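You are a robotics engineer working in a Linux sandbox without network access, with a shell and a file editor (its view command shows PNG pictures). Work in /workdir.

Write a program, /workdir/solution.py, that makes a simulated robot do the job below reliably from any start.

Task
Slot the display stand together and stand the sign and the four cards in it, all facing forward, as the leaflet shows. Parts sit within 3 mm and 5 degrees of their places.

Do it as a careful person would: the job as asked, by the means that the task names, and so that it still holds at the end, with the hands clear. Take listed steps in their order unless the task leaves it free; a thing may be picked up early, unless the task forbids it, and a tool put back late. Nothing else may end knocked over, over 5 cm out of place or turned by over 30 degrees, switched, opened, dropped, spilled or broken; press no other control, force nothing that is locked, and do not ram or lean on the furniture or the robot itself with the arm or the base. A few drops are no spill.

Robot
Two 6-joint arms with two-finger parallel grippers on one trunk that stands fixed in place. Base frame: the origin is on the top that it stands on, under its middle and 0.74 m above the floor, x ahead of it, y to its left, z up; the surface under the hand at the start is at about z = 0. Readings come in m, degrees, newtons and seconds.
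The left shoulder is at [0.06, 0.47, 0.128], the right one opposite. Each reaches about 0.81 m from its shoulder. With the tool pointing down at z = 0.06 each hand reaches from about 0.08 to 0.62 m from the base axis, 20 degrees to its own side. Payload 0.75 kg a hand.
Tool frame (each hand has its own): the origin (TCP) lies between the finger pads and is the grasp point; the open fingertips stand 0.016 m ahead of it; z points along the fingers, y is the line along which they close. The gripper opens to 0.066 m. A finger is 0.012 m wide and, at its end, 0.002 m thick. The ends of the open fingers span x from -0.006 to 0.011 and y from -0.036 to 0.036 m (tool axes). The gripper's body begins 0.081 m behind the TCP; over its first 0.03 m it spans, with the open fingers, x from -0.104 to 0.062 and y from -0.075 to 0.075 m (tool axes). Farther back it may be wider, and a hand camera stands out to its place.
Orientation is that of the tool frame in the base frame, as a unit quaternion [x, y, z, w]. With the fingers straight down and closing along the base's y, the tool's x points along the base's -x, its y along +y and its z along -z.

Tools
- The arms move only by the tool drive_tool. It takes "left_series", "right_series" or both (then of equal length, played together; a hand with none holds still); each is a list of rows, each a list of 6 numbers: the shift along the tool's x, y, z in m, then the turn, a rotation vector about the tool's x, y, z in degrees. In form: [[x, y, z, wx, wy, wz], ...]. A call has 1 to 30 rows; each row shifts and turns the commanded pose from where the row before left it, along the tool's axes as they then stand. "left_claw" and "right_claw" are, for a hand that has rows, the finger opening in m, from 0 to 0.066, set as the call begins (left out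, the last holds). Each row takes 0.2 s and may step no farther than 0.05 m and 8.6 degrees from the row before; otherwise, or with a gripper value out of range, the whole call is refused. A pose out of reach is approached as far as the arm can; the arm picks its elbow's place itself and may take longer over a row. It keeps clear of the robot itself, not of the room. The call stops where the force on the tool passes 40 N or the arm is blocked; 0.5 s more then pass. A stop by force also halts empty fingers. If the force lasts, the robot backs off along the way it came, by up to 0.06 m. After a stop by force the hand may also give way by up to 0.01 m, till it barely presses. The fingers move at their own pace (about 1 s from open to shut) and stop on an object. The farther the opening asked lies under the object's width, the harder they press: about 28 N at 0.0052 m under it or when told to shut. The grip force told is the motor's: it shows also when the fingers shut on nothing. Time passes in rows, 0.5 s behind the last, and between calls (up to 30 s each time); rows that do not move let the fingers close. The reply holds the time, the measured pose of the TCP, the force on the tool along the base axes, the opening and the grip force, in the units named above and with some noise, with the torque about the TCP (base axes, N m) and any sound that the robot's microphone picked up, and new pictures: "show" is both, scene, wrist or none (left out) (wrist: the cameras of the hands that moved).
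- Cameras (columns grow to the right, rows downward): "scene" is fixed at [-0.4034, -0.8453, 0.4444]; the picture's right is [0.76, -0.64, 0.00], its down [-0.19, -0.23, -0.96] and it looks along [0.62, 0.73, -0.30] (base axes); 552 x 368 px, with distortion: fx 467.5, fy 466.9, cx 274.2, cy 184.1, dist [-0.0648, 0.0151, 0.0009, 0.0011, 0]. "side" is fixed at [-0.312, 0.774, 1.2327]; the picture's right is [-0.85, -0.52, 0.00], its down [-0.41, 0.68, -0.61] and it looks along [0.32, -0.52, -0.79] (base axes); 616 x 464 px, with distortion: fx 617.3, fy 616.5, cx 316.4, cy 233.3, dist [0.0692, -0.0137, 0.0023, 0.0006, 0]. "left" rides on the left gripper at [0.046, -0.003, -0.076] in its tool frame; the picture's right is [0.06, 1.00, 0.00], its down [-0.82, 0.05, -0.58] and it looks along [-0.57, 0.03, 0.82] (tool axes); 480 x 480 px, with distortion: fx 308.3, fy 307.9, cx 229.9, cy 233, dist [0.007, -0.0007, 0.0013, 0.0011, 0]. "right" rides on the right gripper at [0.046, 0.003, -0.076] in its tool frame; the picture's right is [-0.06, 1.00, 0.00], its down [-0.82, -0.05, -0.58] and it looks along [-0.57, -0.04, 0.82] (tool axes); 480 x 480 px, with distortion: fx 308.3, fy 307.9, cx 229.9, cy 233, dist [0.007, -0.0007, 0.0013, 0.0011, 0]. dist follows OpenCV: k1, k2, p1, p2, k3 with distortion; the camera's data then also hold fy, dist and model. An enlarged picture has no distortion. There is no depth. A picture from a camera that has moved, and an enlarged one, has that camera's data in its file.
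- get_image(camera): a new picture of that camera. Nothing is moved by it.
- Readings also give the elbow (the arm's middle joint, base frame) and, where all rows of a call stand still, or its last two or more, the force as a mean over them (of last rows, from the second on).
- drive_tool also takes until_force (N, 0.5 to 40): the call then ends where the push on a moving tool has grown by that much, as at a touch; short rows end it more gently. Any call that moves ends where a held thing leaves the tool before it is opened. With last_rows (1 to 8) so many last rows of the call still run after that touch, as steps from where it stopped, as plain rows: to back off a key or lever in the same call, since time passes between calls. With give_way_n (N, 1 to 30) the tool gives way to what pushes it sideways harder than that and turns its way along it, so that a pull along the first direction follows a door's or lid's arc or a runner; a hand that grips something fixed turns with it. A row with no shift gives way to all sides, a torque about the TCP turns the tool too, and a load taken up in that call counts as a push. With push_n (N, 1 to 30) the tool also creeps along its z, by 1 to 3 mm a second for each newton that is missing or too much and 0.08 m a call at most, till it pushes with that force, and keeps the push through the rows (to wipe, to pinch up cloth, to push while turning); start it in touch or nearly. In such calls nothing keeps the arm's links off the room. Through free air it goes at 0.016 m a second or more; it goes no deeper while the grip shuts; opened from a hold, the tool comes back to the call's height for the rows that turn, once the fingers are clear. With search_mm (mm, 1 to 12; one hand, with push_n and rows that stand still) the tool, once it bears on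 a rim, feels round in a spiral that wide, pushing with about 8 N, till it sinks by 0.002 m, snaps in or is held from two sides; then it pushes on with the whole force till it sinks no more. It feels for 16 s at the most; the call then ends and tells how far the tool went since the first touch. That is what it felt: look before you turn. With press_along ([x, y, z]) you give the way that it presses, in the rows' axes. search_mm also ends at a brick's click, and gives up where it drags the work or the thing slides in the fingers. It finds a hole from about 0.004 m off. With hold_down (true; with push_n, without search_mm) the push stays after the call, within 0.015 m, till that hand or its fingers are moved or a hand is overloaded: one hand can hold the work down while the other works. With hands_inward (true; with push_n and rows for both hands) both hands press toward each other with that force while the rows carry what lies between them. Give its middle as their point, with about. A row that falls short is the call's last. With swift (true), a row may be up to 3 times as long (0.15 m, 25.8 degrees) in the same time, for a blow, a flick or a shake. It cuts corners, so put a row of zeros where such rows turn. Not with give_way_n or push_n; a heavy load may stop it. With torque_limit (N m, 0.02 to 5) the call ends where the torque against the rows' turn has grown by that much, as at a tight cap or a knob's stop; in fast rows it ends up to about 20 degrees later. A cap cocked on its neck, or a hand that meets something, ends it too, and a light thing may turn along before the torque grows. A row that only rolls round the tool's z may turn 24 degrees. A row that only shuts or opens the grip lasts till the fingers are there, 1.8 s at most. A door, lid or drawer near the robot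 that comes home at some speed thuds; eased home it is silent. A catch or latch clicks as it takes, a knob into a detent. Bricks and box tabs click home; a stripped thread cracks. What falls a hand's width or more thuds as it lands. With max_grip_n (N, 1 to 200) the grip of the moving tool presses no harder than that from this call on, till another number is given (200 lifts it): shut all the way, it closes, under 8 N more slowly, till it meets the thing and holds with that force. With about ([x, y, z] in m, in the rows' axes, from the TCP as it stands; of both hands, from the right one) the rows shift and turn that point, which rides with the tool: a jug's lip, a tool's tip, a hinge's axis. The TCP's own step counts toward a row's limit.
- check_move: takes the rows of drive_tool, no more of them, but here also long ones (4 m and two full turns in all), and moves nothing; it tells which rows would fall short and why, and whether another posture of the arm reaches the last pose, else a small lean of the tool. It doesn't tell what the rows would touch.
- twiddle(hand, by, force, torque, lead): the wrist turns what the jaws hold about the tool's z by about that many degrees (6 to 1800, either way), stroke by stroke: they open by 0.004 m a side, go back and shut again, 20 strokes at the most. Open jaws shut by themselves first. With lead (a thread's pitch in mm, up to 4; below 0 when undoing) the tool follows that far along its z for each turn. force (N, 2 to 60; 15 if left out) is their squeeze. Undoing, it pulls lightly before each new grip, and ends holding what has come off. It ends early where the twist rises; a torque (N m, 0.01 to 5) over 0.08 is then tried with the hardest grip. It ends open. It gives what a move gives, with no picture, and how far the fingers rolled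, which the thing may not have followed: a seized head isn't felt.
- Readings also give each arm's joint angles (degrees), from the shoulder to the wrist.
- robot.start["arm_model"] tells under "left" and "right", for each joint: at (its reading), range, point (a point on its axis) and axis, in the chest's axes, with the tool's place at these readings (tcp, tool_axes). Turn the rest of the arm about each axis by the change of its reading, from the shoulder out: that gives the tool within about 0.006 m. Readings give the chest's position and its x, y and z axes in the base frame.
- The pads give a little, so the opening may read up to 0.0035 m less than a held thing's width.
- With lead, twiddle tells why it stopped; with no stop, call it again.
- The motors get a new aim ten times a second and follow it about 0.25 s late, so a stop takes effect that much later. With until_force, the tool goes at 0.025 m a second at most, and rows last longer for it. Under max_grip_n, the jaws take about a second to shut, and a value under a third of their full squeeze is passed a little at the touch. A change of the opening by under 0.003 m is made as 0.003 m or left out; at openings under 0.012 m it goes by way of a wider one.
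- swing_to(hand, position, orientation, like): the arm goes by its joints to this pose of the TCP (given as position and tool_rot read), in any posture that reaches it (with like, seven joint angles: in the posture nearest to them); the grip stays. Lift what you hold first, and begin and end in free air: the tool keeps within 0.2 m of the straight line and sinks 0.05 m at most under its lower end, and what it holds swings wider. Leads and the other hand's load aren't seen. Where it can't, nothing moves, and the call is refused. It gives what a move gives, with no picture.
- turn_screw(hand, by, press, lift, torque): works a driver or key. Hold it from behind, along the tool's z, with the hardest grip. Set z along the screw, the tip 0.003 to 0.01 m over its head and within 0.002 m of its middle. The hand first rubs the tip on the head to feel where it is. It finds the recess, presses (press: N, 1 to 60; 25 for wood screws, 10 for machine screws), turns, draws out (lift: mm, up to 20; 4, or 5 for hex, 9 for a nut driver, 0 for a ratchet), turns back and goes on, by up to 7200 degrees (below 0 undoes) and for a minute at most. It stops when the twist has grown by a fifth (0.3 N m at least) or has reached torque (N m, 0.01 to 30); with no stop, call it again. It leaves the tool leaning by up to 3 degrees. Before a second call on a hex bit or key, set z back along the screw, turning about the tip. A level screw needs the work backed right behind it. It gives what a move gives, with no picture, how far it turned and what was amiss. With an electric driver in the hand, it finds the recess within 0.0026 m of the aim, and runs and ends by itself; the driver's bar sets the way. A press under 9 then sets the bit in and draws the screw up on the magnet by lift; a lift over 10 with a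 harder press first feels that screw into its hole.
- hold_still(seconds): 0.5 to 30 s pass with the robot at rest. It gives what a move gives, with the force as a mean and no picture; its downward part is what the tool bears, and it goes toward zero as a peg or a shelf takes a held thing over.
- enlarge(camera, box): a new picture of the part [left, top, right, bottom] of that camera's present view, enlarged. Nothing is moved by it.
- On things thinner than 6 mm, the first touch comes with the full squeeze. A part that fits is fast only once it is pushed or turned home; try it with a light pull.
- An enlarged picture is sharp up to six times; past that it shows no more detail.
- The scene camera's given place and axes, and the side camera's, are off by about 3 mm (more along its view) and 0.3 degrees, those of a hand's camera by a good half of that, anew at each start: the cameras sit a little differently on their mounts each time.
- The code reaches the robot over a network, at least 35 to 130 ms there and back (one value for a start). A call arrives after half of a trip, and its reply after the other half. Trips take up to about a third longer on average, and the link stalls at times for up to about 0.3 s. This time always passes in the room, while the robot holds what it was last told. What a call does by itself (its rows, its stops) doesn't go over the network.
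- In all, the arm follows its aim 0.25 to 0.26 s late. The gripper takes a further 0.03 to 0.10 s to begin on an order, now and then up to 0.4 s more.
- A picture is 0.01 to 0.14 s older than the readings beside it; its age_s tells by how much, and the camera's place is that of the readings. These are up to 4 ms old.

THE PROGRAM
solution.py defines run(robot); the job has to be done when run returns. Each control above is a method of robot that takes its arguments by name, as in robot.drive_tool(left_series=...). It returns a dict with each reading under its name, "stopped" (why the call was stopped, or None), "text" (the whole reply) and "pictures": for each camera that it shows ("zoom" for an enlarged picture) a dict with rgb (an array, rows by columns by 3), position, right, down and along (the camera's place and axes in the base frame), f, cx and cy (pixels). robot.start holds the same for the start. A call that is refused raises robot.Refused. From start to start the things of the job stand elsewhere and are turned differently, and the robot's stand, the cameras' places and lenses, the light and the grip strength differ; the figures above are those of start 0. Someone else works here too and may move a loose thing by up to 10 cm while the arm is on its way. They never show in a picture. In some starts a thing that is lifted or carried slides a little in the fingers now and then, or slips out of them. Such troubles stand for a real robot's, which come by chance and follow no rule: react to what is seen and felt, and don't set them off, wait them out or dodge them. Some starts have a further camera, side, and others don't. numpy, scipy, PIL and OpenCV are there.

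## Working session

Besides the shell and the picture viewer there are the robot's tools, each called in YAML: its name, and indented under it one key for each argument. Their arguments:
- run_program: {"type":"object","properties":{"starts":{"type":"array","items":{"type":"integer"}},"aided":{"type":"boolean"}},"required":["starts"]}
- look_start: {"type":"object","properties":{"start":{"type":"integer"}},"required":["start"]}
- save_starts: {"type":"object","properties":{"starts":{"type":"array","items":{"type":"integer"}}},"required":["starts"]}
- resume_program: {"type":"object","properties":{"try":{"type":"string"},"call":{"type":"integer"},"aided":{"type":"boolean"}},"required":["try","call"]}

Start 0 reads:
time_s: 0.0
left_position: [0.3955, 0.4695, 0.2045]
left_tool_rot: [0.0, 1.0, 0.001, -0.005]
left_ft_force: [-0.2, -1.2, 0.3]
left_ft_torque: [0.0, -0.01, 0.0]
left_grip_width: 0.066
left_finger_force: 0.0
left_joint angles: [0.2, -3.9, 0.0, 99.1, -0.1, 85.4, 0.1]
left_elbow: [0.099, 0.4699, 0.431]
right_position: [0.3322, -0.4712, 0.3339]
right_tool_rot: [0.001, 1.0, -0.001, -0.003]
right_ft_force: [1.3, 0.0, -0.1]
right_ft_torque: [0.0, 0.02, 0.0]
right_grip_width: 0.066
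right_finger_force: 0.1
right_joint angles: [-0.2, -13.0, 0.0, 83.5, -0.1, 109.9, -0.1]
right_elbow: [0.0511, -0.4701, 0.434]
chest position: [0.0, -0.0001, 0.128]
chest axes: [[1.0, 0.0004, 0.0], [-0.0004, 1.0, 0.0], [0.0, 0.0, 1.0]]
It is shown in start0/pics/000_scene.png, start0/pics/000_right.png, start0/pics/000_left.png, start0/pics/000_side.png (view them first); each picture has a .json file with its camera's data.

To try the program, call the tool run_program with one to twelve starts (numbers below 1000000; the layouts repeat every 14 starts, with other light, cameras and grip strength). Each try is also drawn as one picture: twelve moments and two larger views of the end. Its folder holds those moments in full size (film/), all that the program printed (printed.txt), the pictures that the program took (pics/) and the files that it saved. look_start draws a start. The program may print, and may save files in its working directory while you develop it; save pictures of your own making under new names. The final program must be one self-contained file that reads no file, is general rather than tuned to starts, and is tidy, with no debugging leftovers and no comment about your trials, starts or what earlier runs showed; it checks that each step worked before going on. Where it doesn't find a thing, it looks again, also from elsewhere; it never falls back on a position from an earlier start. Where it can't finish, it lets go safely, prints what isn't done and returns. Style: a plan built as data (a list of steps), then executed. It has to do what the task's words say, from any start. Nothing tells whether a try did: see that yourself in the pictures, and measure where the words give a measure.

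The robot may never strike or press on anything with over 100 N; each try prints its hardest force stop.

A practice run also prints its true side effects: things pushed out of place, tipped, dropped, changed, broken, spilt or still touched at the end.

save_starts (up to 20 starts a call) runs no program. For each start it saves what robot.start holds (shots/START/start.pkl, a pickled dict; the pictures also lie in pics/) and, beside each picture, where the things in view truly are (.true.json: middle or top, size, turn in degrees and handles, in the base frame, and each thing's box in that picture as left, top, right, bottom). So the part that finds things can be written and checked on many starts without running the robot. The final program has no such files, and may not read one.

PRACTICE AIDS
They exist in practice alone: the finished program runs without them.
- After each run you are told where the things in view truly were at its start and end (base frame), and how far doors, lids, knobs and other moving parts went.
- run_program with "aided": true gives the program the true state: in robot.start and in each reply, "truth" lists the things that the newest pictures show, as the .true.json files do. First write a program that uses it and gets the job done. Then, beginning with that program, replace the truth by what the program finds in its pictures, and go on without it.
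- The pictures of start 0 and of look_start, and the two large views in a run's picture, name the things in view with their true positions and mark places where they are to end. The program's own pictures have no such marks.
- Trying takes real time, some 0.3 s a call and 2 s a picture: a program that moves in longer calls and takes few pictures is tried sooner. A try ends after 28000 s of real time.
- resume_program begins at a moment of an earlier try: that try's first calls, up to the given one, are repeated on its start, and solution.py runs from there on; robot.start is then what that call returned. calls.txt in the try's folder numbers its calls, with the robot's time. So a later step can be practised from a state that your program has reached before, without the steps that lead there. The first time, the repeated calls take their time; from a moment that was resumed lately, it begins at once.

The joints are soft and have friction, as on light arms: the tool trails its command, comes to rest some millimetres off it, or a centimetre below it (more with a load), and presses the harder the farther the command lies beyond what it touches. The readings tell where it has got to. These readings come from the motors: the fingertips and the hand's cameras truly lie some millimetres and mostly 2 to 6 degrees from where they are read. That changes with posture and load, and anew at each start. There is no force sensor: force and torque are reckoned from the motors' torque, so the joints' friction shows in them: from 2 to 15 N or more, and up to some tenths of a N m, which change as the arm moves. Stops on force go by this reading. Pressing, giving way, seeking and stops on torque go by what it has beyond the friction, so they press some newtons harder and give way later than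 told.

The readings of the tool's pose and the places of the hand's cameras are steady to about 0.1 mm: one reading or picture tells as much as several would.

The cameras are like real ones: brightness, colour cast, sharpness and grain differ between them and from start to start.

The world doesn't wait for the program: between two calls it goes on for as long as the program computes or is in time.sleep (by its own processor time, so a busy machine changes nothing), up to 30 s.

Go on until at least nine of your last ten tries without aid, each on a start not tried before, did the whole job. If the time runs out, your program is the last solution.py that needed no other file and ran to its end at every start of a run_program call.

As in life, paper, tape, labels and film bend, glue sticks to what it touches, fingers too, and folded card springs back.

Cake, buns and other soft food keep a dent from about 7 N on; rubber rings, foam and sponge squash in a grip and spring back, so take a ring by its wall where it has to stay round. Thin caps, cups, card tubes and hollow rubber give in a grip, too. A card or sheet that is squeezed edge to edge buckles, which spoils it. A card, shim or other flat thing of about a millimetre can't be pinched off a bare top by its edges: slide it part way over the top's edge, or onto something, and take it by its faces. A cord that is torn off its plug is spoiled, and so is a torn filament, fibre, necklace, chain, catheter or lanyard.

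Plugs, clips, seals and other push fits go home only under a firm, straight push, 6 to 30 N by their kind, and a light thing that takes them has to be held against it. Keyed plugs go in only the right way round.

```bash
cd /workdir; ls -laR . | head -50; cat start0/pics/*.json
```

```text
.:
total 16
drwxr-xr-x  4 agent agent 4096 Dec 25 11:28 .
drwxr-xr-x 22 root  root  4096 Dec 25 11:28 ..
drwxr-xr-x  2 agent agent 4096 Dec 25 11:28 pics
drwxr-xr-x  3 agent agent 4096 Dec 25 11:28 start0

./pics:
total 8
drwxr-xr-x 2 agent agent 4096 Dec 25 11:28 .
drwxr-xr-x 4 agent agent 4096 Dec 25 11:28 ..

./start0:
total 12
drwxr-xr-x 3 agent agent 4096 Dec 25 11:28 .
drwxr-xr-x 4 agent agent 4096 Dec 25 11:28 ..
drwxr-xr-x 2 agent agent 4096 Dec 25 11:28 pics

./start0/pics:
total 1336
drwxr-xr-x 2 agent agent   4096 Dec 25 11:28 .
drwxr-xr-x 3 agent agent   4096 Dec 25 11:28 ..
-rw-r--r-- 1 agent agent    275 Jan  1  1970 000_left.json
-rw-r--r-- 1 agent agent 246130 Jan  1  1970 000_left.png
-rw-r--r-- 1 agent agent    278 Jan  1  1970 000_right.json
-rw-r--r-- 1 agent agent 251997 Jan  1  1970 000_right.png
-rw-r--r-- 1 agent agent    276 Jan  1  1970 000_scene.json
-rw-r--r-- 1 agent agent 340417 Jan  1  1970 000_scene.png
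-rw-r--r-- 1 agent agent    273 Jan  1  1970 000_side.json
-rw-r--r-- 1 agent agent 495210 Jan  1  1970 000_side.png
{"position": [0.3495, 0.4664, 0.2809], "right": [-0.0598, 0.9982, 0.0031], "down": [0.8219, 0.0475, 0.5676], "along": [0.5665, 0.0365, -0.8233], "f": 308.3, "cx": 229.9, "cy": 233.0, "fy": 307.9, "dist": [0.007, -0.0007, 0.0013, 0.0011, 0], "model": "radial", "age_s": 0.099}{"position": [0.2861, -0.4687, 0.4095], "right": [0.0622, 0.9981, -0.0018], "down": [0.8202, -0.0501, 0.5698], "along": [0.5687, -0.0369, -0.8217], "f": 308.3, "cx": 229.9, "cy": 233.0, "fy": 307.9, "dist": [0.007, -0.0007, 0.0013, 0.0011, 0], "model": "radial", "age_s": 0.085}{"position": [-0.4034, -0.8453, 0.4444], "right": [0.7644, -0.6447, 0.0], "down": [-0.191, -0.2264, -0.9551], "along": [0.6158, 0.7301, -0.2962], "f": 467.5, "cx": 274.2, "cy": 184.1, "fy": 466.9, "dist": [-0.0648, 0.0151, 0.0009, 0.0011, 0], "model": "radial", "age_s": 0.08}{"position": [-0.312, 0.774, 1.2327], "right": [-0.8542, -0.52, 0.0], "down": [-0.411, 0.6751, -0.6126], "along": [0.3185, -0.5233, -0.7904], "f": 617.3, "cx": 316.4, "cy": 233.3, "fy": 616.5, "dist": [0.0692, -0.0137, 0.0023, 0.0006, 0], "model": "radial", "age_s": 0.108}
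```

View /workdir/start0/pics/000_scene.png

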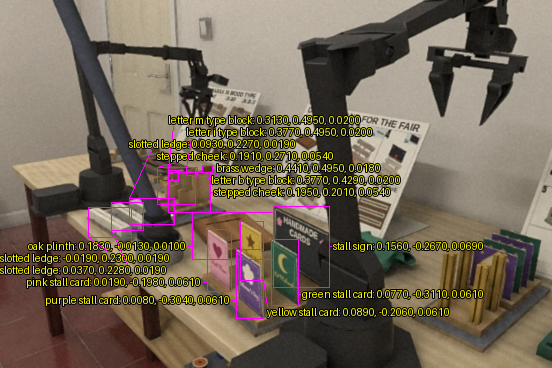

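View /workdir/start0/pics/000_right.png

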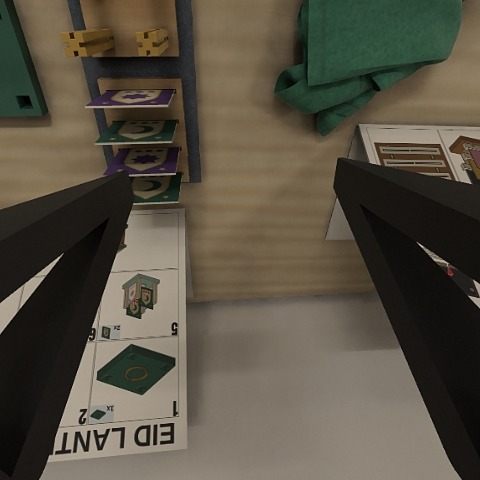

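View /workdir/start0/pics/000_left.png

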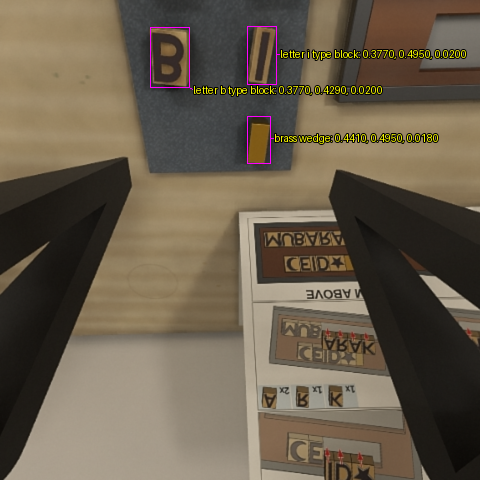

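View /workdir/start0/pics/000_side.png

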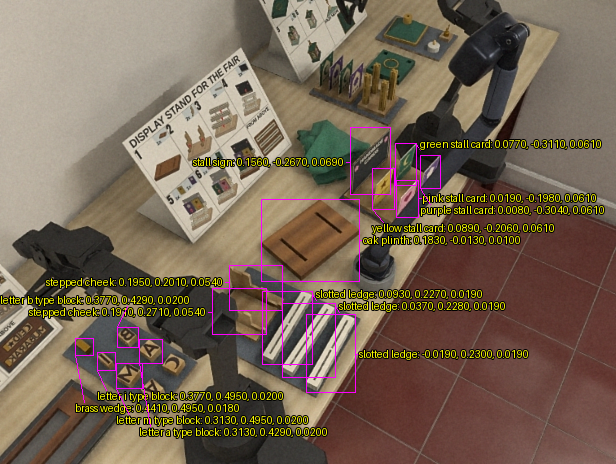

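save_starts:
  starts: [0,1,2,3,4,5,6,7,8,9,10,11,12,13]

```text
shots/0: start.pkl, pics/000_scene.true.json, pics/000_right.true.json, pics/000_left.true.json, pics/000_side.true.json
shots/1: start.pkl, pics/000_scene.true.json, pics/000_right.true.json, pics/000_left.true.json, pics/000_side.true.json
shots/2: start.pkl, pics/000_scene.true.json, pics/000_right.true.json, pics/000_left.true.json, pics/000_side.true.json
shots/3: start.pkl, pics/000_scene.true.json, pics/000_right.true.json, pics/000_left.true.json, pics/000_side.true.json
shots/4: start.pkl, pics/000_scene.true.json, pics/000_right.true.json, pics/000_left.true.json, pics/000_side.true.json
shots/5: start.pkl, pics/000_scene.true.json, pics/000_right.true.json, pics/000_left.true.json, pics/000_side.true.json
shots/6: start.pkl, pics/000_scene.true.json, pics/000_right.true.json, pics/000_left.true.json, pics/000_side.true.json
shots/7: start.pkl, pics/000_scene.true.json, pics/000_right.true.json, pics/000_left.true.json, pics/000_side.true.json
shots/8: start.pkl, pics/000_scene.true.json, pics/000_right.true.json, pics/000_left.true.json, pics/000_side.true.json
shots/9: start.pkl, pics/000_scene.true.json, pics/000_right.true.json, pics/000_left.true.json, pics/000_side.true.json
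shots/10: start.pkl, pics/000_scene.true.json, pics/000_right.true.json, pics/000_left.true.json, pics/000_side.true.json
shots/11: start.pkl, pics/000_scene.true.json, pics/000_right.true.json, pics/000_left.true.json, pics/000_side.true.json
shots/12: start.pkl, pics/000_scene.true.json, pics/000_right.true.json, pics/000_left.true.json, pics/000_side.true.json
shots/13: start.pkl, pics/000_scene.true.json, pics/000_right.true.json, pics/000_left.true.json, pics/000_side.true.json
```

```bash
cd /workdir; nproc; free -g; python3 -c "
import sys, numpy, scipy, cv2, PIL; print(sys.version, numpy.__version__, scipy.__version__, cv2.__version__, PIL.__version__)"; pip list 2>/dev/null
```

```text
2
               total        used        free      shared  buff/cache   available
Mem:               3           0           3           0           0           3
Swap:              0           0           0
3.13.15 (main, Aug  5 2026, 12:25:43) [GCC 15.3.0] 2.3.5 1.16.1 4.12.0 12.3.0
```

```bash
cd /workdir; ls -R shots/0; for c in scene side left right; do echo $c; cat shots/0/pics/000_$c.true.json; echo; done; python3 -c "
import pickle
s=pickle.load(open('shots/0/start.pkl','rb'))
for k,v in s.items():
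    if k=='pictures':
        for c,p in v.items():
            print(c,{a:(b if a!='rgb' else b.shape) for a,b in p.items()})
    else: print(k,repr(v))
"
```

```text
shots/0:
pics
start.pkl

shots/0/pics:
000_left.json
000_left.png
000_left.true.json
000_right.json
000_right.png
000_right.true.json
000_scene.json
000_scene.png
000_scene.true.json
000_side.json
000_side.png
000_side.true.json
scene
{"time_s": 0.0, "things": [{"name": "oak plinth", "centre": [0.183, -0.013, 0.01], "size": [0.2, 0.14, 0.02], "yaw": -104.0, "tilt": 0, "foot_top_z": [0.0, 0.02], "box": [192, 212, 273, 259]}, {"name": "stepped cheek", "centre": [0.191, 0.271, 0.054], "size": [0.006, 0.132, 0.092], "yaw": -87.0, "tilt": 0, "foot_top_z": [0.009, 0.1], "box": [157, 167, 195, 204]}, {"name": "stepped cheek", "centre": [0.195, 0.201, 0.054], "size": [0.006, 0.132, 0.092], "yaw": -87.0, "tilt": 0, "foot_top_z": [0.009, 0.1], "box": [168, 172, 210, 212]}, {"name": "slotted ledge", "centre": [-0.019, 0.23, 0.019], "size": [0.18, 0.025, 0.022], "yaw": -86.0, "tilt": 0, "foot_top_z": [0.008, 0.03], "box": [88, 207, 131, 237]}, {"name": "slotted ledge", "centre": [0.037, 0.228, 0.019], "size": [0.18, 0.025, 0.022], "yaw": -89.0, "tilt": 0, "foot_top_z": [0.008, 0.03], "box": [111, 202, 143, 230]}, {"name": "slotted ledge", "centre": [0.093, 0.227, 0.019], "size": [0.18, 0.025, 0.022], "yaw": -86.0, "tilt": 0, "foot_top_z": [0.008, 0.03], "box": [129, 198, 174, 224]}, {"name": "green stall card", "centre": [0.077, -0.311, 0.061], "size": [0.074, 0.002, 0.105], "yaw": -96.0, "tilt": 2, "foot_top_z": [0.008, 0.113], "box": [271, 239, 298, 305]}, {"name": "pink stall card", "centre": [0.019, -0.198, 0.061], "size": [0.074, 0.002, 0.105], "yaw": -96.0, "tilt": 2, "foot_top_z": [0.008, 0.113], "box": [207,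 229, 231, 291]}, {"name": "purple stall card", "centre": [0.008, -0.304, 0.061], "size": [0.074, 0.002, 0.105], "yaw": -96.0, "tilt": 2, "foot_top_z": [0.008, 0.113], "box": [236, 249, 263, 318]}, {"name": "yellow stall card", "centre": [0.089, -0.206, 0.061], "size": [0.074, 0.002, 0.105], "yaw": -96.0, "tilt": 2, "foot_top_z": [0.008, 0.113], "box": [240, 221, 263, 280]}, {"name": "stall sign", "centre": [0.156, -0.267, 0.069], "size": [0.17, 0.002, 0.122], "yaw": -96.0, "tilt": 1, "foot_top_z": [0.008, 0.13], "box": [273, 206, 329, 287]}, {"name": "letter i type block", "centre": [0.377, 0.495, 0.02], "size": [0.013, 0.034, 0.023], "yaw": -98.0, "tilt": 0, "foot_top_z": [0.008, 0.031], "box": [186, 167, 197, 175]}, {"name": "letter b type block", "centre": [0.377, 0.429, 0.02], "size": [0.024, 0.034, 0.023], "yaw": -96.0, "tilt": 0, "foot_top_z": [0.008, 0.031], "box": [196, 172, 207, 177]}, {"name": "brass wedge", "centre": [0.441, 0.495, 0.018], "size": [0.015, 0.034, 0.021], "yaw": -95.0, "tilt": 0, "foot_top_z": [0.008, 0.029], "box": [202, 165, 212, 172]}, {"name": "letter m type block", "centre": [0.313, 0.495, 0.02], "size": [0.035, 0.034, 0.023], "yaw": -87.0, "tilt": 0, "foot_top_z": [0.008, 0.031], "box": [168, 170, 178, 180]}, {"name": "letter a type block", "centre": [0.313, 0.429, 0.02], "size": [0.03, 0.034, 0.023], "yaw": -93.0, "tilt": 0, "foot_top_z": [0.008, 0.031]}]}
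side
{"time_s": 0.0, "things": [{"name": "oak plinth", "centre": [0.183, -0.013, 0.01], "size": [0.2, 0.14, 0.02], "yaw": -104.0, "tilt": 0, "foot_top_z": [0.0, 0.02], "box": [261, 199, 359, 281]}, {"name": "stepped cheek", "centre": [0.191, 0.271, 0.054], "size": [0.006, 0.132, 0.092], "yaw": -87.0, "tilt": 0, "foot_top_z": [0.009, 0.1], "box": [212, 288, 266, 334]}, {"name": "stepped cheek", "centre": [0.195, 0.201, 0.054], "size": [0.006, 0.132, 0.092], "yaw": -87.0, "tilt": 0, "foot_top_z": [0.009, 0.1], "box": [229, 265, 282, 310]}, {"name": "slotted ledge", "centre": [-0.019, 0.23, 0.019], "size": [0.18, 0.025, 0.022], "yaw": -86.0, "tilt": 0, "foot_top_z": [0.008, 0.03], "box": [306, 314, 355, 392]}, {"name": "slotted ledge", "centre": [0.037, 0.228, 0.019], "size": [0.18, 0.025, 0.022], "yaw": -89.0, "tilt": 0, "foot_top_z": [0.008, 0.03], "box": [282, 303, 335, 377]}, {"name": "slotted ledge", "centre": [0.093, 0.227, 0.019], "size": [0.18, 0.025, 0.022], "yaw": -86.0, "tilt": 0, "foot_top_z": [0.008, 0.03], "box": [262, 291, 312, 364]}, {"name": "green stall card", "centre": [0.077, -0.311, 0.061], "size": [0.074, 0.002, 0.105], "yaw": -96.0, "tilt": 2, "foot_top_z": [0.008, 0.113], "box": [395, 143, 416, 185]}, {"name": "pink stall card", "centre": [0.019, -0.198, 0.061], "size": [0.074, 0.002, 0.105], "yaw": -96.0, "tilt": 2, "foot_top_z": [0.008, 0.113], "box": [396, 180, 418, 217]}, {"name": "purple stall card", "centre": [0.008, -0.304, 0.061], "size": [0.074, 0.002, 0.105], "yaw": -96.0, "tilt": 2, "foot_top_z": [0.008, 0.113], "box": [420, 155, 440, 188]}, {"name": "yellow stall card", "centre": [0.089, -0.206, 0.061], "size": [0.074, 0.002, 0.105], "yaw": -96.0, "tilt": 2, "foot_top_z": [0.008, 0.113], "box": [372, 168, 394, 209]}, {"name": "stall sign",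 "centre": [0.156, -0.267, 0.069], "size": [0.17, 0.002, 0.122], "yaw": -96.0, "tilt": 1, "foot_top_z": [0.008, 0.13], "box": [350, 127, 390, 194]}, {"name": "letter i type block", "centre": [0.377, 0.495, 0.02], "size": [0.013, 0.034, 0.023], "yaw": -98.0, "tilt": 0, "foot_top_z": [0.008, 0.031], "box": [97, 352, 115, 370]}, {"name": "letter b type block", "centre": [0.377, 0.429, 0.02], "size": [0.024, 0.034, 0.023], "yaw": -96.0, "tilt": 0, "foot_top_z": [0.008, 0.031], "box": [117, 327, 138, 347]}, {"name": "brass wedge", "centre": [0.441, 0.495, 0.018], "size": [0.015, 0.034, 0.021], "yaw": -95.0, "tilt": 0, "foot_top_z": [0.008, 0.029], "box": [75, 338, 93, 355]}, {"name": "letter m type block", "centre": [0.313, 0.495, 0.02], "size": [0.035, 0.034, 0.023], "yaw": -87.0, "tilt": 0, "foot_top_z": [0.008, 0.031], "box": [116, 363, 142, 388]}, {"name": "letter a type block", "centre": [0.313, 0.429, 0.02], "size": [0.03, 0.034, 0.023], "yaw": -93.0, "tilt": 0, "foot_top_z": [0.008, 0.031], "box": [139, 339, 162, 363]}]}
left
{"time_s": 0.0, "things": [{"name": "oak plinth", "centre": [0.183, -0.013, 0.01], "size": [0.2, 0.14, 0.02], "yaw": -104.0, "tilt": 0, "foot_top_z": [0.0, 0.02]}, {"name": "stepped cheek", "centre": [0.191, 0.271, 0.054], "size": [0.006, 0.132, 0.092], "yaw": -87.0, "tilt": 0, "foot_top_z": [0.009, 0.1]}, {"name": "stepped cheek", "centre": [0.195, 0.201, 0.054], "size": [0.006, 0.132, 0.092], "yaw": -87.0, "tilt": 0, "foot_top_z": [0.009, 0.1]}, {"name": "slotted ledge", "centre": [-0.019, 0.23, 0.019], "size": [0.18, 0.025, 0.022], "yaw": -86.0, "tilt": 0, "foot_top_z": [0.008, 0.03]}, {"name": "slotted ledge", "centre": [0.037, 0.228, 0.019], "size": [0.18, 0.025, 0.022], "yaw": -89.0, "tilt": 0, "foot_top_z": [0.008, 0.03]}, {"name": "slotted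 ledge", "centre": [0.093, 0.227, 0.019], "size": [0.18, 0.025, 0.022], "yaw": -86.0, "tilt": 0, "foot_top_z": [0.008, 0.03]}, {"name": "green stall card", "centre": [0.077, -0.311, 0.061], "size": [0.074, 0.002, 0.105], "yaw": -96.0, "tilt": 2, "foot_top_z": [0.008, 0.113]}, {"name": "pink stall card", "centre": [0.019, -0.198, 0.061], "size": [0.074, 0.002, 0.105], "yaw": -96.0, "tilt": 2, "foot_top_z": [0.008, 0.113]}, {"name": "purple stall card", "centre": [0.008, -0.304, 0.061], "size": [0.074, 0.002, 0.105], "yaw": -96.0, "tilt": 2, "foot_top_z": [0.008, 0.113]}, {"name": "yellow stall card", "centre": [0.089, -0.206, 0.061], "size": [0.074, 0.002, 0.105], "yaw": -96.0, "tilt": 2, "foot_top_z": [0.008, 0.113]}, {"name": "stall sign", "centre": [0.156, -0.267, 0.069], "size": [0.17, 0.002, 0.122], "yaw": -96.0, "tilt": 1, "foot_top_z": [0.008, 0.13]}, {"name": "letter i type block", "centre": [0.377, 0.495, 0.02], "size": [0.013, 0.034, 0.023], "yaw": -98.0, "tilt": 0, "foot_top_z": [0.008, 0.031], "box": [247, 26, 276, 84]}, {"name": "letter b type block", "centre": [0.377, 0.429, 0.02], "size": [0.024, 0.034, 0.023], "yaw": -96.0, "tilt": 0, "foot_top_z": [0.008, 0.031], "box": [150, 27, 189, 87]}, {"name": "brass wedge", "centre": [0.441, 0.495, 0.018], "size": [0.015, 0.034, 0.021], "yaw": -95.0, "tilt": 0, "foot_top_z": [0.008, 0.029], "box": [247, 116, 270, 163]}, {"name": "letter m type block", "centre": [0.313, 0.495, 0.02], "size": [0.035, 0.034, 0.023], "yaw": -87.0, "tilt": 0, "foot_top_z": [0.008, 0.031]}, {"name": "letter a type block", "centre": [0.313, 0.429, 0.02], "size": [0.03, 0.034, 0.023], "yaw": -93.0, "tilt": 0, "foot_top_z": [0.008, 0.031]}]}
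right
{"time_s": 0.0, "things": [{"name": "oak plinth", "centre": [0.183, -0.013, 0.01], "size": [0.2, 0.14, 0.02], "yaw": -104.0, "tilt": 0, "foot_top_z": [0.0, 0.02]}, {"name": "stepped cheek", "centre": [0.191, 0.271, 0.054], "size": [0.006, 0.132, 0.092], "yaw": -87.0, "tilt": 0, "foot_top_z": [0.009, 0.1]}, {"name": "stepped cheek", "centre": [0.195, 0.201, 0.054], "size": [0.006, 0.132, 0.092], "yaw": -87.0, "tilt": 0, "foot_top_z": [0.009, 0.1]}, {"name": "slotted ledge", "centre": [-0.019, 0.23, 0.019], "size": [0.18, 0.025, 0.022], "yaw": -86.0, "tilt": 0, "foot_top_z": [0.008, 0.03]}, {"name": "slotted ledge", "centre": [0.037, 0.228, 0.019], "size": [0.18, 0.025, 0.022], "yaw": -89.0, "tilt": 0, "foot_top_z": [0.008, 0.03]}, {"name": "slotted ledge", "centre": [0.093, 0.227, 0.019], "size": [0.18, 0.025, 0.022], "yaw": -86.0, "tilt": 0, "foot_top_z": [0.008, 0.03]}, {"name": "green stall card", "centre": [0.077, -0.311, 0.061], "size": [0.074, 0.002, 0.105], "yaw": -96.0, "tilt": 2, "foot_top_z": [0.008, 0.113]}, {"name": "pink stall card", "centre": [0.019, -0.198, 0.061], "size": [0.074, 0.002, 0.105], "yaw": -96.0, "tilt": 2, "foot_top_z": [0.008, 0.113]}, {"name": "purple stall card", "centre": [0.008, -0.304, 0.061], "size": [0.074, 0.002, 0.105], "yaw": -96.0, "tilt": 2, "foot_top_z": [0.008, 0.113]}, {"name": "yellow stall card", "centre": [0.089, -0.206, 0.061], "size": [0.074, 0.002, 0.105], "yaw": -96.0, "tilt": 2, "foot_top_z": [0.008, 0.113]}, {"name": "stall sign", "centre": [0.156, -0.267, 0.069], "size": [0.17, 0.002, 0.122], "yaw": -96.0, "tilt": 1, "foot_top_z": [0.008, 0.13]}, {"name": "letter i type block", "centre": [0.377, 0.495, 0.02], "size": [0.013, 0.034, 0.023], "yaw": -98.0, "tilt": 0, "foot_top_z": [0.008, 0.031]}, {"name": "letter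 b type block", "centre": [0.377, 0.429, 0.02], "size": [0.024, 0.034, 0.023], "yaw": -96.0, "tilt": 0, "foot_top_z": [0.008, 0.031]}, {"name": "brass wedge", "centre": [0.441, 0.495, 0.018], "size": [0.015, 0.034, 0.021], "yaw": -95.0, "tilt": 0, "foot_top_z": [0.008, 0.029]}, {"name": "letter m type block", "centre": [0.313, 0.495, 0.02], "size": [0.035, 0.034, 0.023], "yaw": -87.0, "tilt": 0, "foot_top_z": [0.008, 0.031]}, {"name": "letter a type block", "centre": [0.313, 0.429, 0.02], "size": [0.03, 0.034, 0.023], "yaw": -93.0, "tilt": 0, "foot_top_z": [0.008, 0.031]}]}
stopped None
text 'time_s: 0.0\nleft_position: [0.3955, 0.4695, 0.2045]\nleft_tool_rot: [0.0, 1.0, 0.001, -0.005]\nleft_ft_force: [-0.2, -1.2, 0.3]\nleft_ft_torque: [0.0, -0.01, 0.0]\nleft_grip_width: 0.066\nleft_finger_force: 0.0\nleft_joint angles: [0.2, -3.9, 0.0, 99.1, -0.1, 85.4, 0.1]\nleft_elbow: [0.099, 0.4699, 0.431]\nright_position: [0.3322, -0.4712, 0.3339]\nright_tool_rot: [0.001, 1.0, -0.001, -0.003]\nright_ft_force: [1.3, 0.0, -0.1]\nright_ft_torque: [0.0, 0.02, 0.0]\nright_grip_width: 0.066\nright_finger_force: 0.1\nright_joint angles: [-0.2, -13.0, 0.0, 83.5, -0.1, 109.9, -0.1]\nright_elbow: [0.0511, -0.4701, 0.434]\nchest position: [0.0, -0.0001, 0.128]\nchest axes: [[1.0, 0.0004, 0.0], [-0.0004, 1.0, 0.0], [0.0, 0.0, 1.0]]'
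time_s 0.0
left_position [0.3955, 0.4695, 0.2045]
left_tool_rot [0.0, 1.0, 0.001, -0.005]
left_ft_force [-0.2, -1.2, 0.3]
left_ft_torque [0.0, -0.01, 0.0]
left_grip_width 0.066
left_finger_force 0.0
left_joint angles [0.2, -3.9, 0.0, 99.1, -0.1, 85.4, 0.1]
left_elbow [0.099, 0.4699, 0.431]
right_position [0.3322, -0.4712, 0.3339]
right_tool_rot [0.001, 1.0, -0.001, -0.003]
right_ft_force [1.3, 0.0, -0.1]
right_ft_torque [0.0, 0.02, 0.0]
right_grip_width 0.066
right_finger_force 0.1
right_joint angles [-0.2, -13.0, 0.0, 83.5, -0.1, 109.9, -0.1]
right_elbow [0.0511, -0.4701, 0.434]
chest position [0.0, -0.0001, 0.128]
chest axes [[1.0, 0.0004, 0.0], [-0.0004, 1.0, 0.0], [0.0, 0.0, 1.0]]
scene {'position': array([-0.4034, -0.8453,  0.4444]), 'right': array([ 0.7644, -0.6447,  0.    ]), 'down': array([-0.191 , -0.2264, -0.9551]), 'along': array([ 0.6158,  0.7301, -0.2962]), 'f': 467.5, 'cx': 274.2, 'cy': 184.1, 'fy': 466.9, 'dist': array([-0.0648,  0.0151,  0.0009,  0.0011,  0.    ]), 'model': 'radial', 'age_s': 0.08, 'rgb': (368, 552, 3)}
right {'position': array([ 0.2861, -0.4687,  0.4095]), 'right': array([ 0.0622,  0.9981, -0.0018]), 'down': array([ 0.8202, -0.0501,  0.5698]), 'along': array([ 0.5687, -0.0369, -0.8217]), 'f': 308.3, 'cx': 229.9, 'cy': 233.0, 'fy': 307.9, 'dist': array([ 0.007 , -0.0007,  0.0013,  0.0011,  0.    ]), 'model': 'radial', 'age_s': 0.085, 'rgb': (480, 480, 3)}
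left {'position': array([0.3495, 0.4664, 0.2809]), 'right': array([-0.0598,  0.9982,  0.0031]), 'down': array([0.8219, 0.0475, 0.5676]), 'along': array([ 0.5665,  0.0365, -0.8233]), 'f': 308.3, 'cx': 229.9, 'cy': 233.0, 'fy': 307.9, 'dist': array([ 0.007 , -0.0007,  0.0013,  0.0011,  0.    ]), 'model': 'radial', 'age_s': 0.099, 'rgb': (480, 480, 3)}
side {'position': array([-0.312 ,  0.774 ,  1.2327]), 'right': array([-0.8542, -0.52  ,  0.    ]), 'down': array([-0.411 ,  0.6751, -0.6126]), 'along': array([ 0.3185, -0.5233, -0.7904]), 'f': 617.3, 'cx': 316.4, 'cy': 233.3, 'fy': 616.5, 'dist': array([ 0.0692, -0.0137,  0.0023,  0.0006,  0.    ]), 'model': 'radial', 'age_s': 0.108, 'rgb': (464, 616, 3)}
arm_model {'left': {'at': [0.16, -3.92, 0.0, 99.11, -0.09, 85.41, 0.12], 'range': [[-175.0, 175.0], [-104.0, 70.0], [0.0, 0.0], [2.0, 178.0], [-175.0, 175.0], [-105.0, 126.0], [-175.0, 175.0]], 'point': [[0.06, 0.47, -0.048], [0.06, 0.47, 0.0], [0.06, 0.47, 0.0], [0.0989, 0.4699, 0.3034], [0.2981, 0.4693, 0.2853], [0.3977, 0.4691, 0.2763], [0.3966, 0.4692, 0.1715]], 'axis': [[0.0, 0.0, -1.0], [0.0027, 1.0, 0.0], [0.0, 0.0, 0.0], [0.0027, 1.0, 0.0], [-0.9959, 0.0027, 0.0904], [0.0029, 1.0, 0.0015], [0.0105, -0.0015, 0.9999]], 'slides': [False, False, False, False, False, False, False], 'tcp': [0.3956, 0.4694, 0.0765], 'tool_axes': [[-1.0, 0.0, 0.0097], [0.0001, 1.0, 0.0015], [-0.0097, 0.0015, -1.0]]}, 'right': {'at': [-0.16, -12.97, 0.0, 83.5, -0.14, 109.89, -0.11], 'range': [[-175.0, 175.0], [-104.0, 70.0], [0.0, 0.0], [2.0, 178.0], [-175.0, 175.0], [-105.0, 126.0], [-175.0, 175.0]], 'point': [[0.06, -0.47, -0.048], [0.06, -0.47, 0.0], [0.06, -0.47, 0.0], [0.0507, -0.47, 0.3057], [0.2393, -0.4705, 0.3724], [0.3336, -0.4708, 0.4057], [0.3328, -0.471, 0.301]], 'axis': [[0.0, 0.0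, 1.0], [0.0029, 1.0, 0.0], [0.0, 0.0, 0.0], [0.0029, 1.0, 0.0], [0.9429, -0.0027, 0.3332], [0.0037, 1.0, -0.0024], [-0.0075, -0.0023, -1.0]], 'slides': [False, False, False, False, False, False, False], 'tcp': [0.3321, -0.4713, 0.206], 'tool_axes': [[-1.0, 0.0027, 0.0067], [0.0026, 1.0, -0.0024], [-0.0067, -0.0023, -1.0]]}}
```

```bash
cd /workdir; mkdir -p tools scratch; cat > tools/dump.py <<'E'
import json,pickle,sys
for s in map(int,sys.argv[1:]):
    st=pickle.load(open(f'shots/{s}/start.pkl','rb'))
    print('==',s,list(st['pictures']),st['left_position'],st['right_position'],st['chest position'])
    for c,p in st['pictures'].items():
        print('   ',c,p['position'],p['along'],p['f'],p['rgb'].shape)
    t=json.load(open(f'shots/{s}/pics/000_scene.true.json'))
    for th in t['things']:
        if 'block' in th['name'] : continue
        print('  ',th['name'],th['centre'],th['size'],th['yaw'],th['tilt'],[k for k in th if k not in('name','centre','size','yaw','tilt','foot_top_z','box')])
E
python3 tools/dump.py 0 1 2 3 4 5 6
```

```text
== 0 ['scene', 'right', 'left', 'side'] [0.3955, 0.4695, 0.2045] [0.3322, -0.4712, 0.3339] [0.0, -0.0001, 0.128]
    scene [-0.4034 -0.8453  0.4444] [ 0.6158  0.7301 -0.2962] 467.5 (368, 552, 3)
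    right [ 0.2861 -0.4687  0.4095] [ 0.5687 -0.0369 -0.8217] 308.3 (480, 480, 3)
    left [0.3495 0.4664 0.2809] [ 0.5665  0.0365 -0.8233] 308.3 (480, 480, 3)
    side [-0.312   0.774   1.2327] [ 0.3185 -0.5233 -0.7904] 617.3 (464, 616, 3)
   oak plinth [0.183, -0.013, 0.01] [0.2, 0.14, 0.02] -104.0 0 []
   stepped cheek [0.191, 0.271, 0.054] [0.006, 0.132, 0.092] -87.0 0 []
   stepped cheek [0.195, 0.201, 0.054] [0.006, 0.132, 0.092] -87.0 0 []
   slotted ledge [-0.019, 0.23, 0.019] [0.18, 0.025, 0.022] -86.0 0 []
   slotted ledge [0.037, 0.228, 0.019] [0.18, 0.025, 0.022] -89.0 0 []
   slotted ledge [0.093, 0.227, 0.019] [0.18, 0.025, 0.022] -86.0 0 []
   green stall card [0.077, -0.311, 0.061] [0.074, 0.002, 0.105] -96.0 2 []
   pink stall card [0.019, -0.198, 0.061] [0.074, 0.002, 0.105] -96.0 2 []
   purple stall card [0.008, -0.304, 0.061] [0.074, 0.002, 0.105] -96.0 2 []
   yellow stall card [0.089, -0.206, 0.061] [0.074, 0.002, 0.105] -96.0 2 []
   stall sign [0.156, -0.267, 0.069] [0.17, 0.002, 0.122] -96.0 1 []
   brass wedge [0.441, 0.495, 0.018] [0.015, 0.034, 0.021] -95.0 0 []
== 1 ['scene', 'right', 'left', 'side'] [0.2902, -0.0083, 0.214] [0.3483, -0.4819, 0.3076] [0.0, -0.0001, 0.128]
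    scene [-0.432  -0.816   0.3529] [ 0.6659  0.7189 -0.1996] 445.0 (368, 552, 3)
    right [ 0.3031 -0.4794  0.3836] [ 0.5668 -0.0354 -0.8231] 308.3 (480, 480, 3)
    left [ 0.2441 -0.0123  0.2902] [ 0.5684  0.0442 -0.8216] 308.3 (480, 480, 3)
    side [-0.6424 -0.6654  1.0394] [ 0.6229  0.4082 -0.6673] 617.3 (464, 616, 3)
   oak plinth [0.156, -0.006, 0.01] [0.2, 0.14, 0.02] -93.0 0 []
   stepped cheek [0.212, 0.275, 0.054] [0.006, 0.132, 0.092] -88.0 0 []
   stepped cheek [0.214, 0.205, 0.054] [0.006, 0.132, 0.092] -88.0 0 []
   slotted ledge [0.001, 0.236, 0.019] [0.18, 0.025, 0.022] -87.0 0 []
   slotted ledge [0.057, 0.234, 0.019] [0.18, 0.025, 0.022] -90.0 0 []
   slotted ledge [0.113, 0.232, 0.019] [0.18, 0.025, 0.022] -86.0 0 []
   green stall card [0.072, -0.296, 0.061] [0.074, 0.002, 0.105] -97.0 2 []
   pink stall card [0.015, -0.183, 0.061] [0.074, 0.002, 0.105] -97.0 2 []
   purple stall card [0.002, -0.288, 0.061] [0.074, 0.002, 0.105] -97.0 2 []
   yellow stall card [0.084, -0.191, 0.061] [0.074, 0.002, 0.105] -97.0 2 []
   stall sign [0.151, -0.252, 0.069] [0.17, 0.002, 0.122] -97.0 1 []
   lantern post [0.305, -0.517, 0.065] [0.016, 0.016, 0.112] -90.0 0 []
   purple lantern panel [0.356, -0.545, 0.057] [0.075, 0.002, 0.097] -90.0 2 []
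   lantern post [0.305, -0.573, 0.065] [0.016, 0.016, 0.112] -90.0 0 []
   green lantern panel [0.39, -0.545, 0.057] [0.075, 0.002, 0.097] -90.0 2 []
   lantern post [0.25, -0.517, 0.065] [0.016, 0.016, 0.112] -90.0 0 []
== 2 ['scene', 'right', 'left', 'side'] [0.2902, 0.0097, 0.2144] [0.3981, -0.4243, 0.2591] [0.0, 0.0001, 0.1279]
    scene [-0.5985 -1.0221  0.6258] [ 0.6142  0.6983 -0.3676] 467.5 (368, 552, 3)
    right [ 0.353  -0.4208  0.3348] [ 0.5647 -0.0381 -0.8245] 308.3 (480, 480, 3)
    left [0.2446 0.0061 0.2903] [ 0.5681  0.0435 -0.8218] 308.3 (480, 480, 3)
    side [-0.1805  0.8844  1.0273] [ 0.2018 -0.6861 -0.699 ] 617.3 (464, 616, 3)
   oak plinth [0.14, 0.015, 0.01] [0.2, 0.14, 0.02] -96.0 0 []
   stepped cheek [0.211, 0.293, 0.054] [0.006, 0.132, 0.092] -86.0 0 []
   stepped cheek [0.216, 0.223, 0.054] [0.006, 0.132, 0.092] -86.0 0 []
   slotted ledge [0.002, 0.248, 0.019] [0.18, 0.025, 0.022] -85.0 0 []
   slotted ledge [0.058, 0.247, 0.019] [0.18, 0.025, 0.022] -88.0 0 []
   slotted ledge [0.114, 0.247, 0.019] [0.18, 0.025, 0.022] -85.0 0 []
   green stall card [0.07, -0.305, 0.061] [0.074, 0.002, 0.105] -92.0 2 []
   pink stall card [0.004, -0.197, 0.061] [0.074, 0.002, 0.105] -92.0 2 []
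   purple stall card [0.0, -0.303, 0.061] [0.074, 0.002, 0.105] -92.0 2 []
   yellow stall card [0.074, -0.199, 0.061] [0.074, 0.002, 0.105] -92.0 2 []
   stall sign [0.146, -0.255, 0.069] [0.17, 0.002, 0.122] -92.0 1 []
   lantern post [0.305, -0.517, 0.065] [0.016, 0.016, 0.112] -90.0 0 []
   green lantern panel [0.39, -0.545, 0.057] [0.075, 0.002, 0.097] -90.0 2 []
   purple lantern panel [0.424, -0.545, 0.057] [0.075, 0.002, 0.097] -90.0 2 []
   purple lantern panel [0.356, -0.545, 0.057] [0.075, 0.002, 0.097] -90.0 2 []
   green lantern panel [0.458, -0.545, 0.057] [0.075, 0.002, 0.097] -90.0 2 []
== 3 ['scene', 'right', 'left', 'side'] [0.3961, 0.4699, 0.2482] [0.3467, -0.4843, 0.253] [-0.0001, -0.0, 0.1279]
    scene [-0.5154 -0.7417  0.522 ] [ 0.7038  0.605  -0.3724] 467.5 (368, 552, 3)
    right [ 0.3005 -0.481   0.3288] [ 0.5686 -0.0346 -0.8219] 308.3 (480, 480, 3)
    left [0.3502 0.4674 0.3248] [ 0.5666  0.0378 -0.8231] 308.3 (480, 480, 3)
    side [-0.6559  0.6993  1.0778] [ 0.565  -0.4815 -0.6701] 591.7 (464, 616, 3)
   oak plinth [0.179, 0.002, 0.01] [0.2, 0.14, 0.02] -87.0 0 []
   stepped cheek [0.191, 0.281, 0.054] [0.006, 0.132, 0.092] -86.0 0 []
   stepped cheek [0.195, 0.211, 0.054] [0.006, 0.132, 0.092] -86.0 0 []
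   slotted ledge [-0.019, 0.236, 0.019] [0.18, 0.025, 0.022] -85.0 0 []
   slotted ledge [0.038, 0.236, 0.019] [0.18, 0.025, 0.022] -88.0 0 []
   slotted ledge [0.094, 0.235, 0.019] [0.18, 0.025, 0.022] -85.0 0 []
   green stall card [0.072, -0.312, 0.061] [0.074, 0.002, 0.105] -93.0 2 []
   pink stall card [0.007, -0.202, 0.061] [0.074, 0.002, 0.105] -93.0 2 []
   purple stall card [0.002, -0.308, 0.061] [0.074, 0.002, 0.105] -93.0 2 []
   yellow stall card [0.077, -0.206, 0.061] [0.074, 0.002, 0.105] -93.0 2 []
   stall sign [0.148, -0.262, 0.069] [0.17, 0.002, 0.122] -93.0 1 []
   lantern post [0.305, -0.517, 0.065] [0.016, 0.016, 0.112] -90.0 0 []
   purple lantern panel [0.356, -0.545, 0.057] [0.075, 0.002, 0.097] -90.0 2 []
   green lantern panel [0.39, -0.545, 0.057] [0.075, 0.002, 0.097] -90.0 2 []
   lantern post [0.305, -0.573, 0.065] [0.016, 0.016, 0.112] -90.0 0 []
   lantern post [0.25, -0.517, 0.065] [0.016, 0.016, 0.112] -90.0 0 []
== 4 ['scene', 'right', 'left', 'side'] [0.3957, 0.4706, 0.2337] [0.3449, -0.4016, 0.2385] [0.0, 0.0001, 0.1281]
    scene [-0.609   0.7176  0.3558] [ 0.7166 -0.6627 -0.2174] 374.6 (368, 552, 3)
    right [ 0.2986 -0.399   0.3143] [ 0.5685 -0.0373 -0.8218] 308.3 (480, 480, 3)
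    left [0.3499 0.4675 0.3102] [ 0.5653  0.0335 -0.8242] 308.3 (480, 480, 3)
    side [-1.2654  1.2169  1.5231] [ 0.6054 -0.5205 -0.6022] 617.3 (464, 616, 3)
   oak plinth [0.164, -0.014, 0.01] [0.2, 0.14, 0.02] -82.0 0 []
   stepped cheek [0.191, 0.269, 0.054] [0.006, 0.132, 0.092] -89.0 0 []
   stepped cheek [0.192, 0.199, 0.054] [0.006, 0.132, 0.092] -89.0 0 []
   slotted ledge [-0.021, 0.235, 0.019] [0.18, 0.025, 0.022] -88.0 0 []
   slotted ledge [0.035, 0.232, 0.019] [0.18, 0.025, 0.022] -91.0 0 []
   slotted ledge [0.091, 0.229, 0.019] [0.18, 0.025, 0.022] -88.0 0 []
   green stall card [0.061, -0.304, 0.061] [0.074, 0.002, 0.105] -94.0 2 []
   pink stall card [-0.001, -0.193, 0.061] [0.074, 0.002, 0.105] -94.0 2 []
   purple stall card [-0.009, -0.299, 0.061] [0.074, 0.002, 0.105] -94.0 2 []
   yellow stall card [0.069, -0.198, 0.061] [0.074, 0.002, 0.105] -94.0 2 []
   stall sign [0.138, -0.257, 0.069] [0.17, 0.002, 0.122] -94.0 1 []
   lantern post [0.305, -0.517, 0.065] [0.016, 0.016, 0.112] -90.0 0 []
   brass wedge [0.441, 0.495, 0.018] [0.015, 0.034, 0.021] -95.0 0 []
   lantern post [0.25, -0.517, 0.065] [0.016, 0.016, 0.112] -90.0 0 []
== 5 ['scene', 'right', 'left', 'side'] [0.3964, 0.4708, 0.2827] [0.368, -0.3964, 0.2871] [-0.0, 0.0001, 0.128]
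    scene [-0.463  -0.7247  0.5318] [ 0.6601  0.6344 -0.4023] 467.5 (368, 552, 3)
    right [ 0.3223 -0.3941  0.363 ] [ 0.568  -0.0349 -0.8222] 308.3 (480, 480, 3)
    left [0.3509 0.4676 0.3592] [ 0.5648  0.0345 -0.8245] 308.3 (480, 480, 3)
    side [-0.6749 -1.1822  1.184 ] [ 0.5038  0.6431 -0.5767] 617.3 (464, 616, 3)
   oak plinth [0.174, -0.01, 0.01] [0.2, 0.14, 0.02] -87.0 0 []
   stepped cheek [0.212, 0.268, 0.054] [0.006, 0.132, 0.092] -97.0 0 []
   stepped cheek [0.204, 0.198, 0.054] [0.006, 0.132, 0.092] -97.0 0 []
   slotted ledge [-0.002, 0.262, 0.019] [0.18, 0.025, 0.022] -96.0 0 []
   slotted ledge [0.053, 0.251, 0.019] [0.18, 0.025, 0.022] -99.0 0 []
   slotted ledge [0.108, 0.241, 0.019] [0.18, 0.025, 0.022] -95.0 0 []
   green stall card [0.061, -0.31, 0.061] [0.074, 0.002, 0.105] -93.0 2 []
   pink stall card [-0.003, -0.2, 0.061] [0.074, 0.002, 0.105] -93.0 2 []
   purple stall card [-0.009, -0.306, 0.061] [0.074, 0.002, 0.105] -93.0 2 []
   yellow stall card [0.067, -0.204, 0.061] [0.074, 0.002, 0.105] -93.0 2 []
   stall sign [0.138, -0.261, 0.069] [0.17, 0.002, 0.122] -93.0 1 []
   lantern post [0.305, -0.517, 0.065] [0.016, 0.016, 0.112] -90.0 0 []
   brass wedge [0.441, 0.495, 0.018] [0.015, 0.034, 0.021] -95.0 0 []
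   purple lantern panel [0.356, -0.545, 0.057] [0.075, 0.002, 0.097] -90.0 2 []
== 6 ['scene', 'right', 'left', 'side'] [0.3956, 0.4697, 0.2046] [0.3219, -0.3619, 0.3326] [0.0002, 0.0001, 0.128]
    scene [-0.6121  0.665   0.5047] [ 0.7037 -0.6102 -0.364 ] 376.1 (368, 552, 3)
    right [ 0.2759 -0.358   0.4082] [ 0.5699 -0.0383 -0.8208] 308.3 (480, 480, 3)
    left [0.3503 0.4672 0.2811] [ 0.5679  0.0348 -0.8224] 308.3 (480, 480, 3)
    side [-0.8546  1.0942  1.2148] [ 0.5481 -0.5968 -0.586 ] 617.3 (464, 616, 3)
   oak plinth [0.181, -0.008, 0.01] [0.2, 0.14, 0.02] -95.0 0 []
   stepped cheek [0.202, 0.289, 0.054] [0.006, 0.132, 0.092] -83.0 0 []
   stepped cheek [0.21, 0.219, 0.054] [0.006, 0.132, 0.092] -83.0 0 []
   slotted ledge [-0.005, 0.231, 0.019] [0.18, 0.025, 0.022] -82.0 0 []
   slotted ledge [0.051, 0.234, 0.019] [0.18, 0.025, 0.022] -85.0 0 []
   slotted ledge [0.107, 0.237, 0.019] [0.18, 0.025, 0.022] -81.0 0 []
   green stall card [0.08, -0.312, 0.061] [0.074, 0.002, 0.105] -88.0 2 []
   pink stall card [0.007, -0.208, 0.061] [0.074, 0.002, 0.105] -88.0 2 []
   purple stall card [0.011, -0.314, 0.061] [0.074, 0.002, 0.105] -88.0 2 []
   yellow stall card [0.077, -0.206, 0.061] [0.074, 0.002, 0.105] -88.0 2 []
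   stall sign [0.152, -0.256, 0.069] [0.17, 0.002, 0.122] -88.0 1 []
   brass wedge [0.441, 0.495, 0.018] [0.015, 0.034, 0.021] -95.0 0 []
```

```bash
cd /workdir; python3 -c "
from PIL import Image
ims=[Image.open(f'shots/{s}/pics/000_side.png').convert('RGB') for s in range(14)]
for k in range(2):
    W=Image.new('RGB',(616*3,464*3))
    for i,im in enumerate(ims[k*9:k*9+9]):
        W.paste(im.resize((616,464)),((i%3)*616,(i//3)*464))
    W.save(f'scratch/side{k}.png')
"
```

```text
(no output)
```

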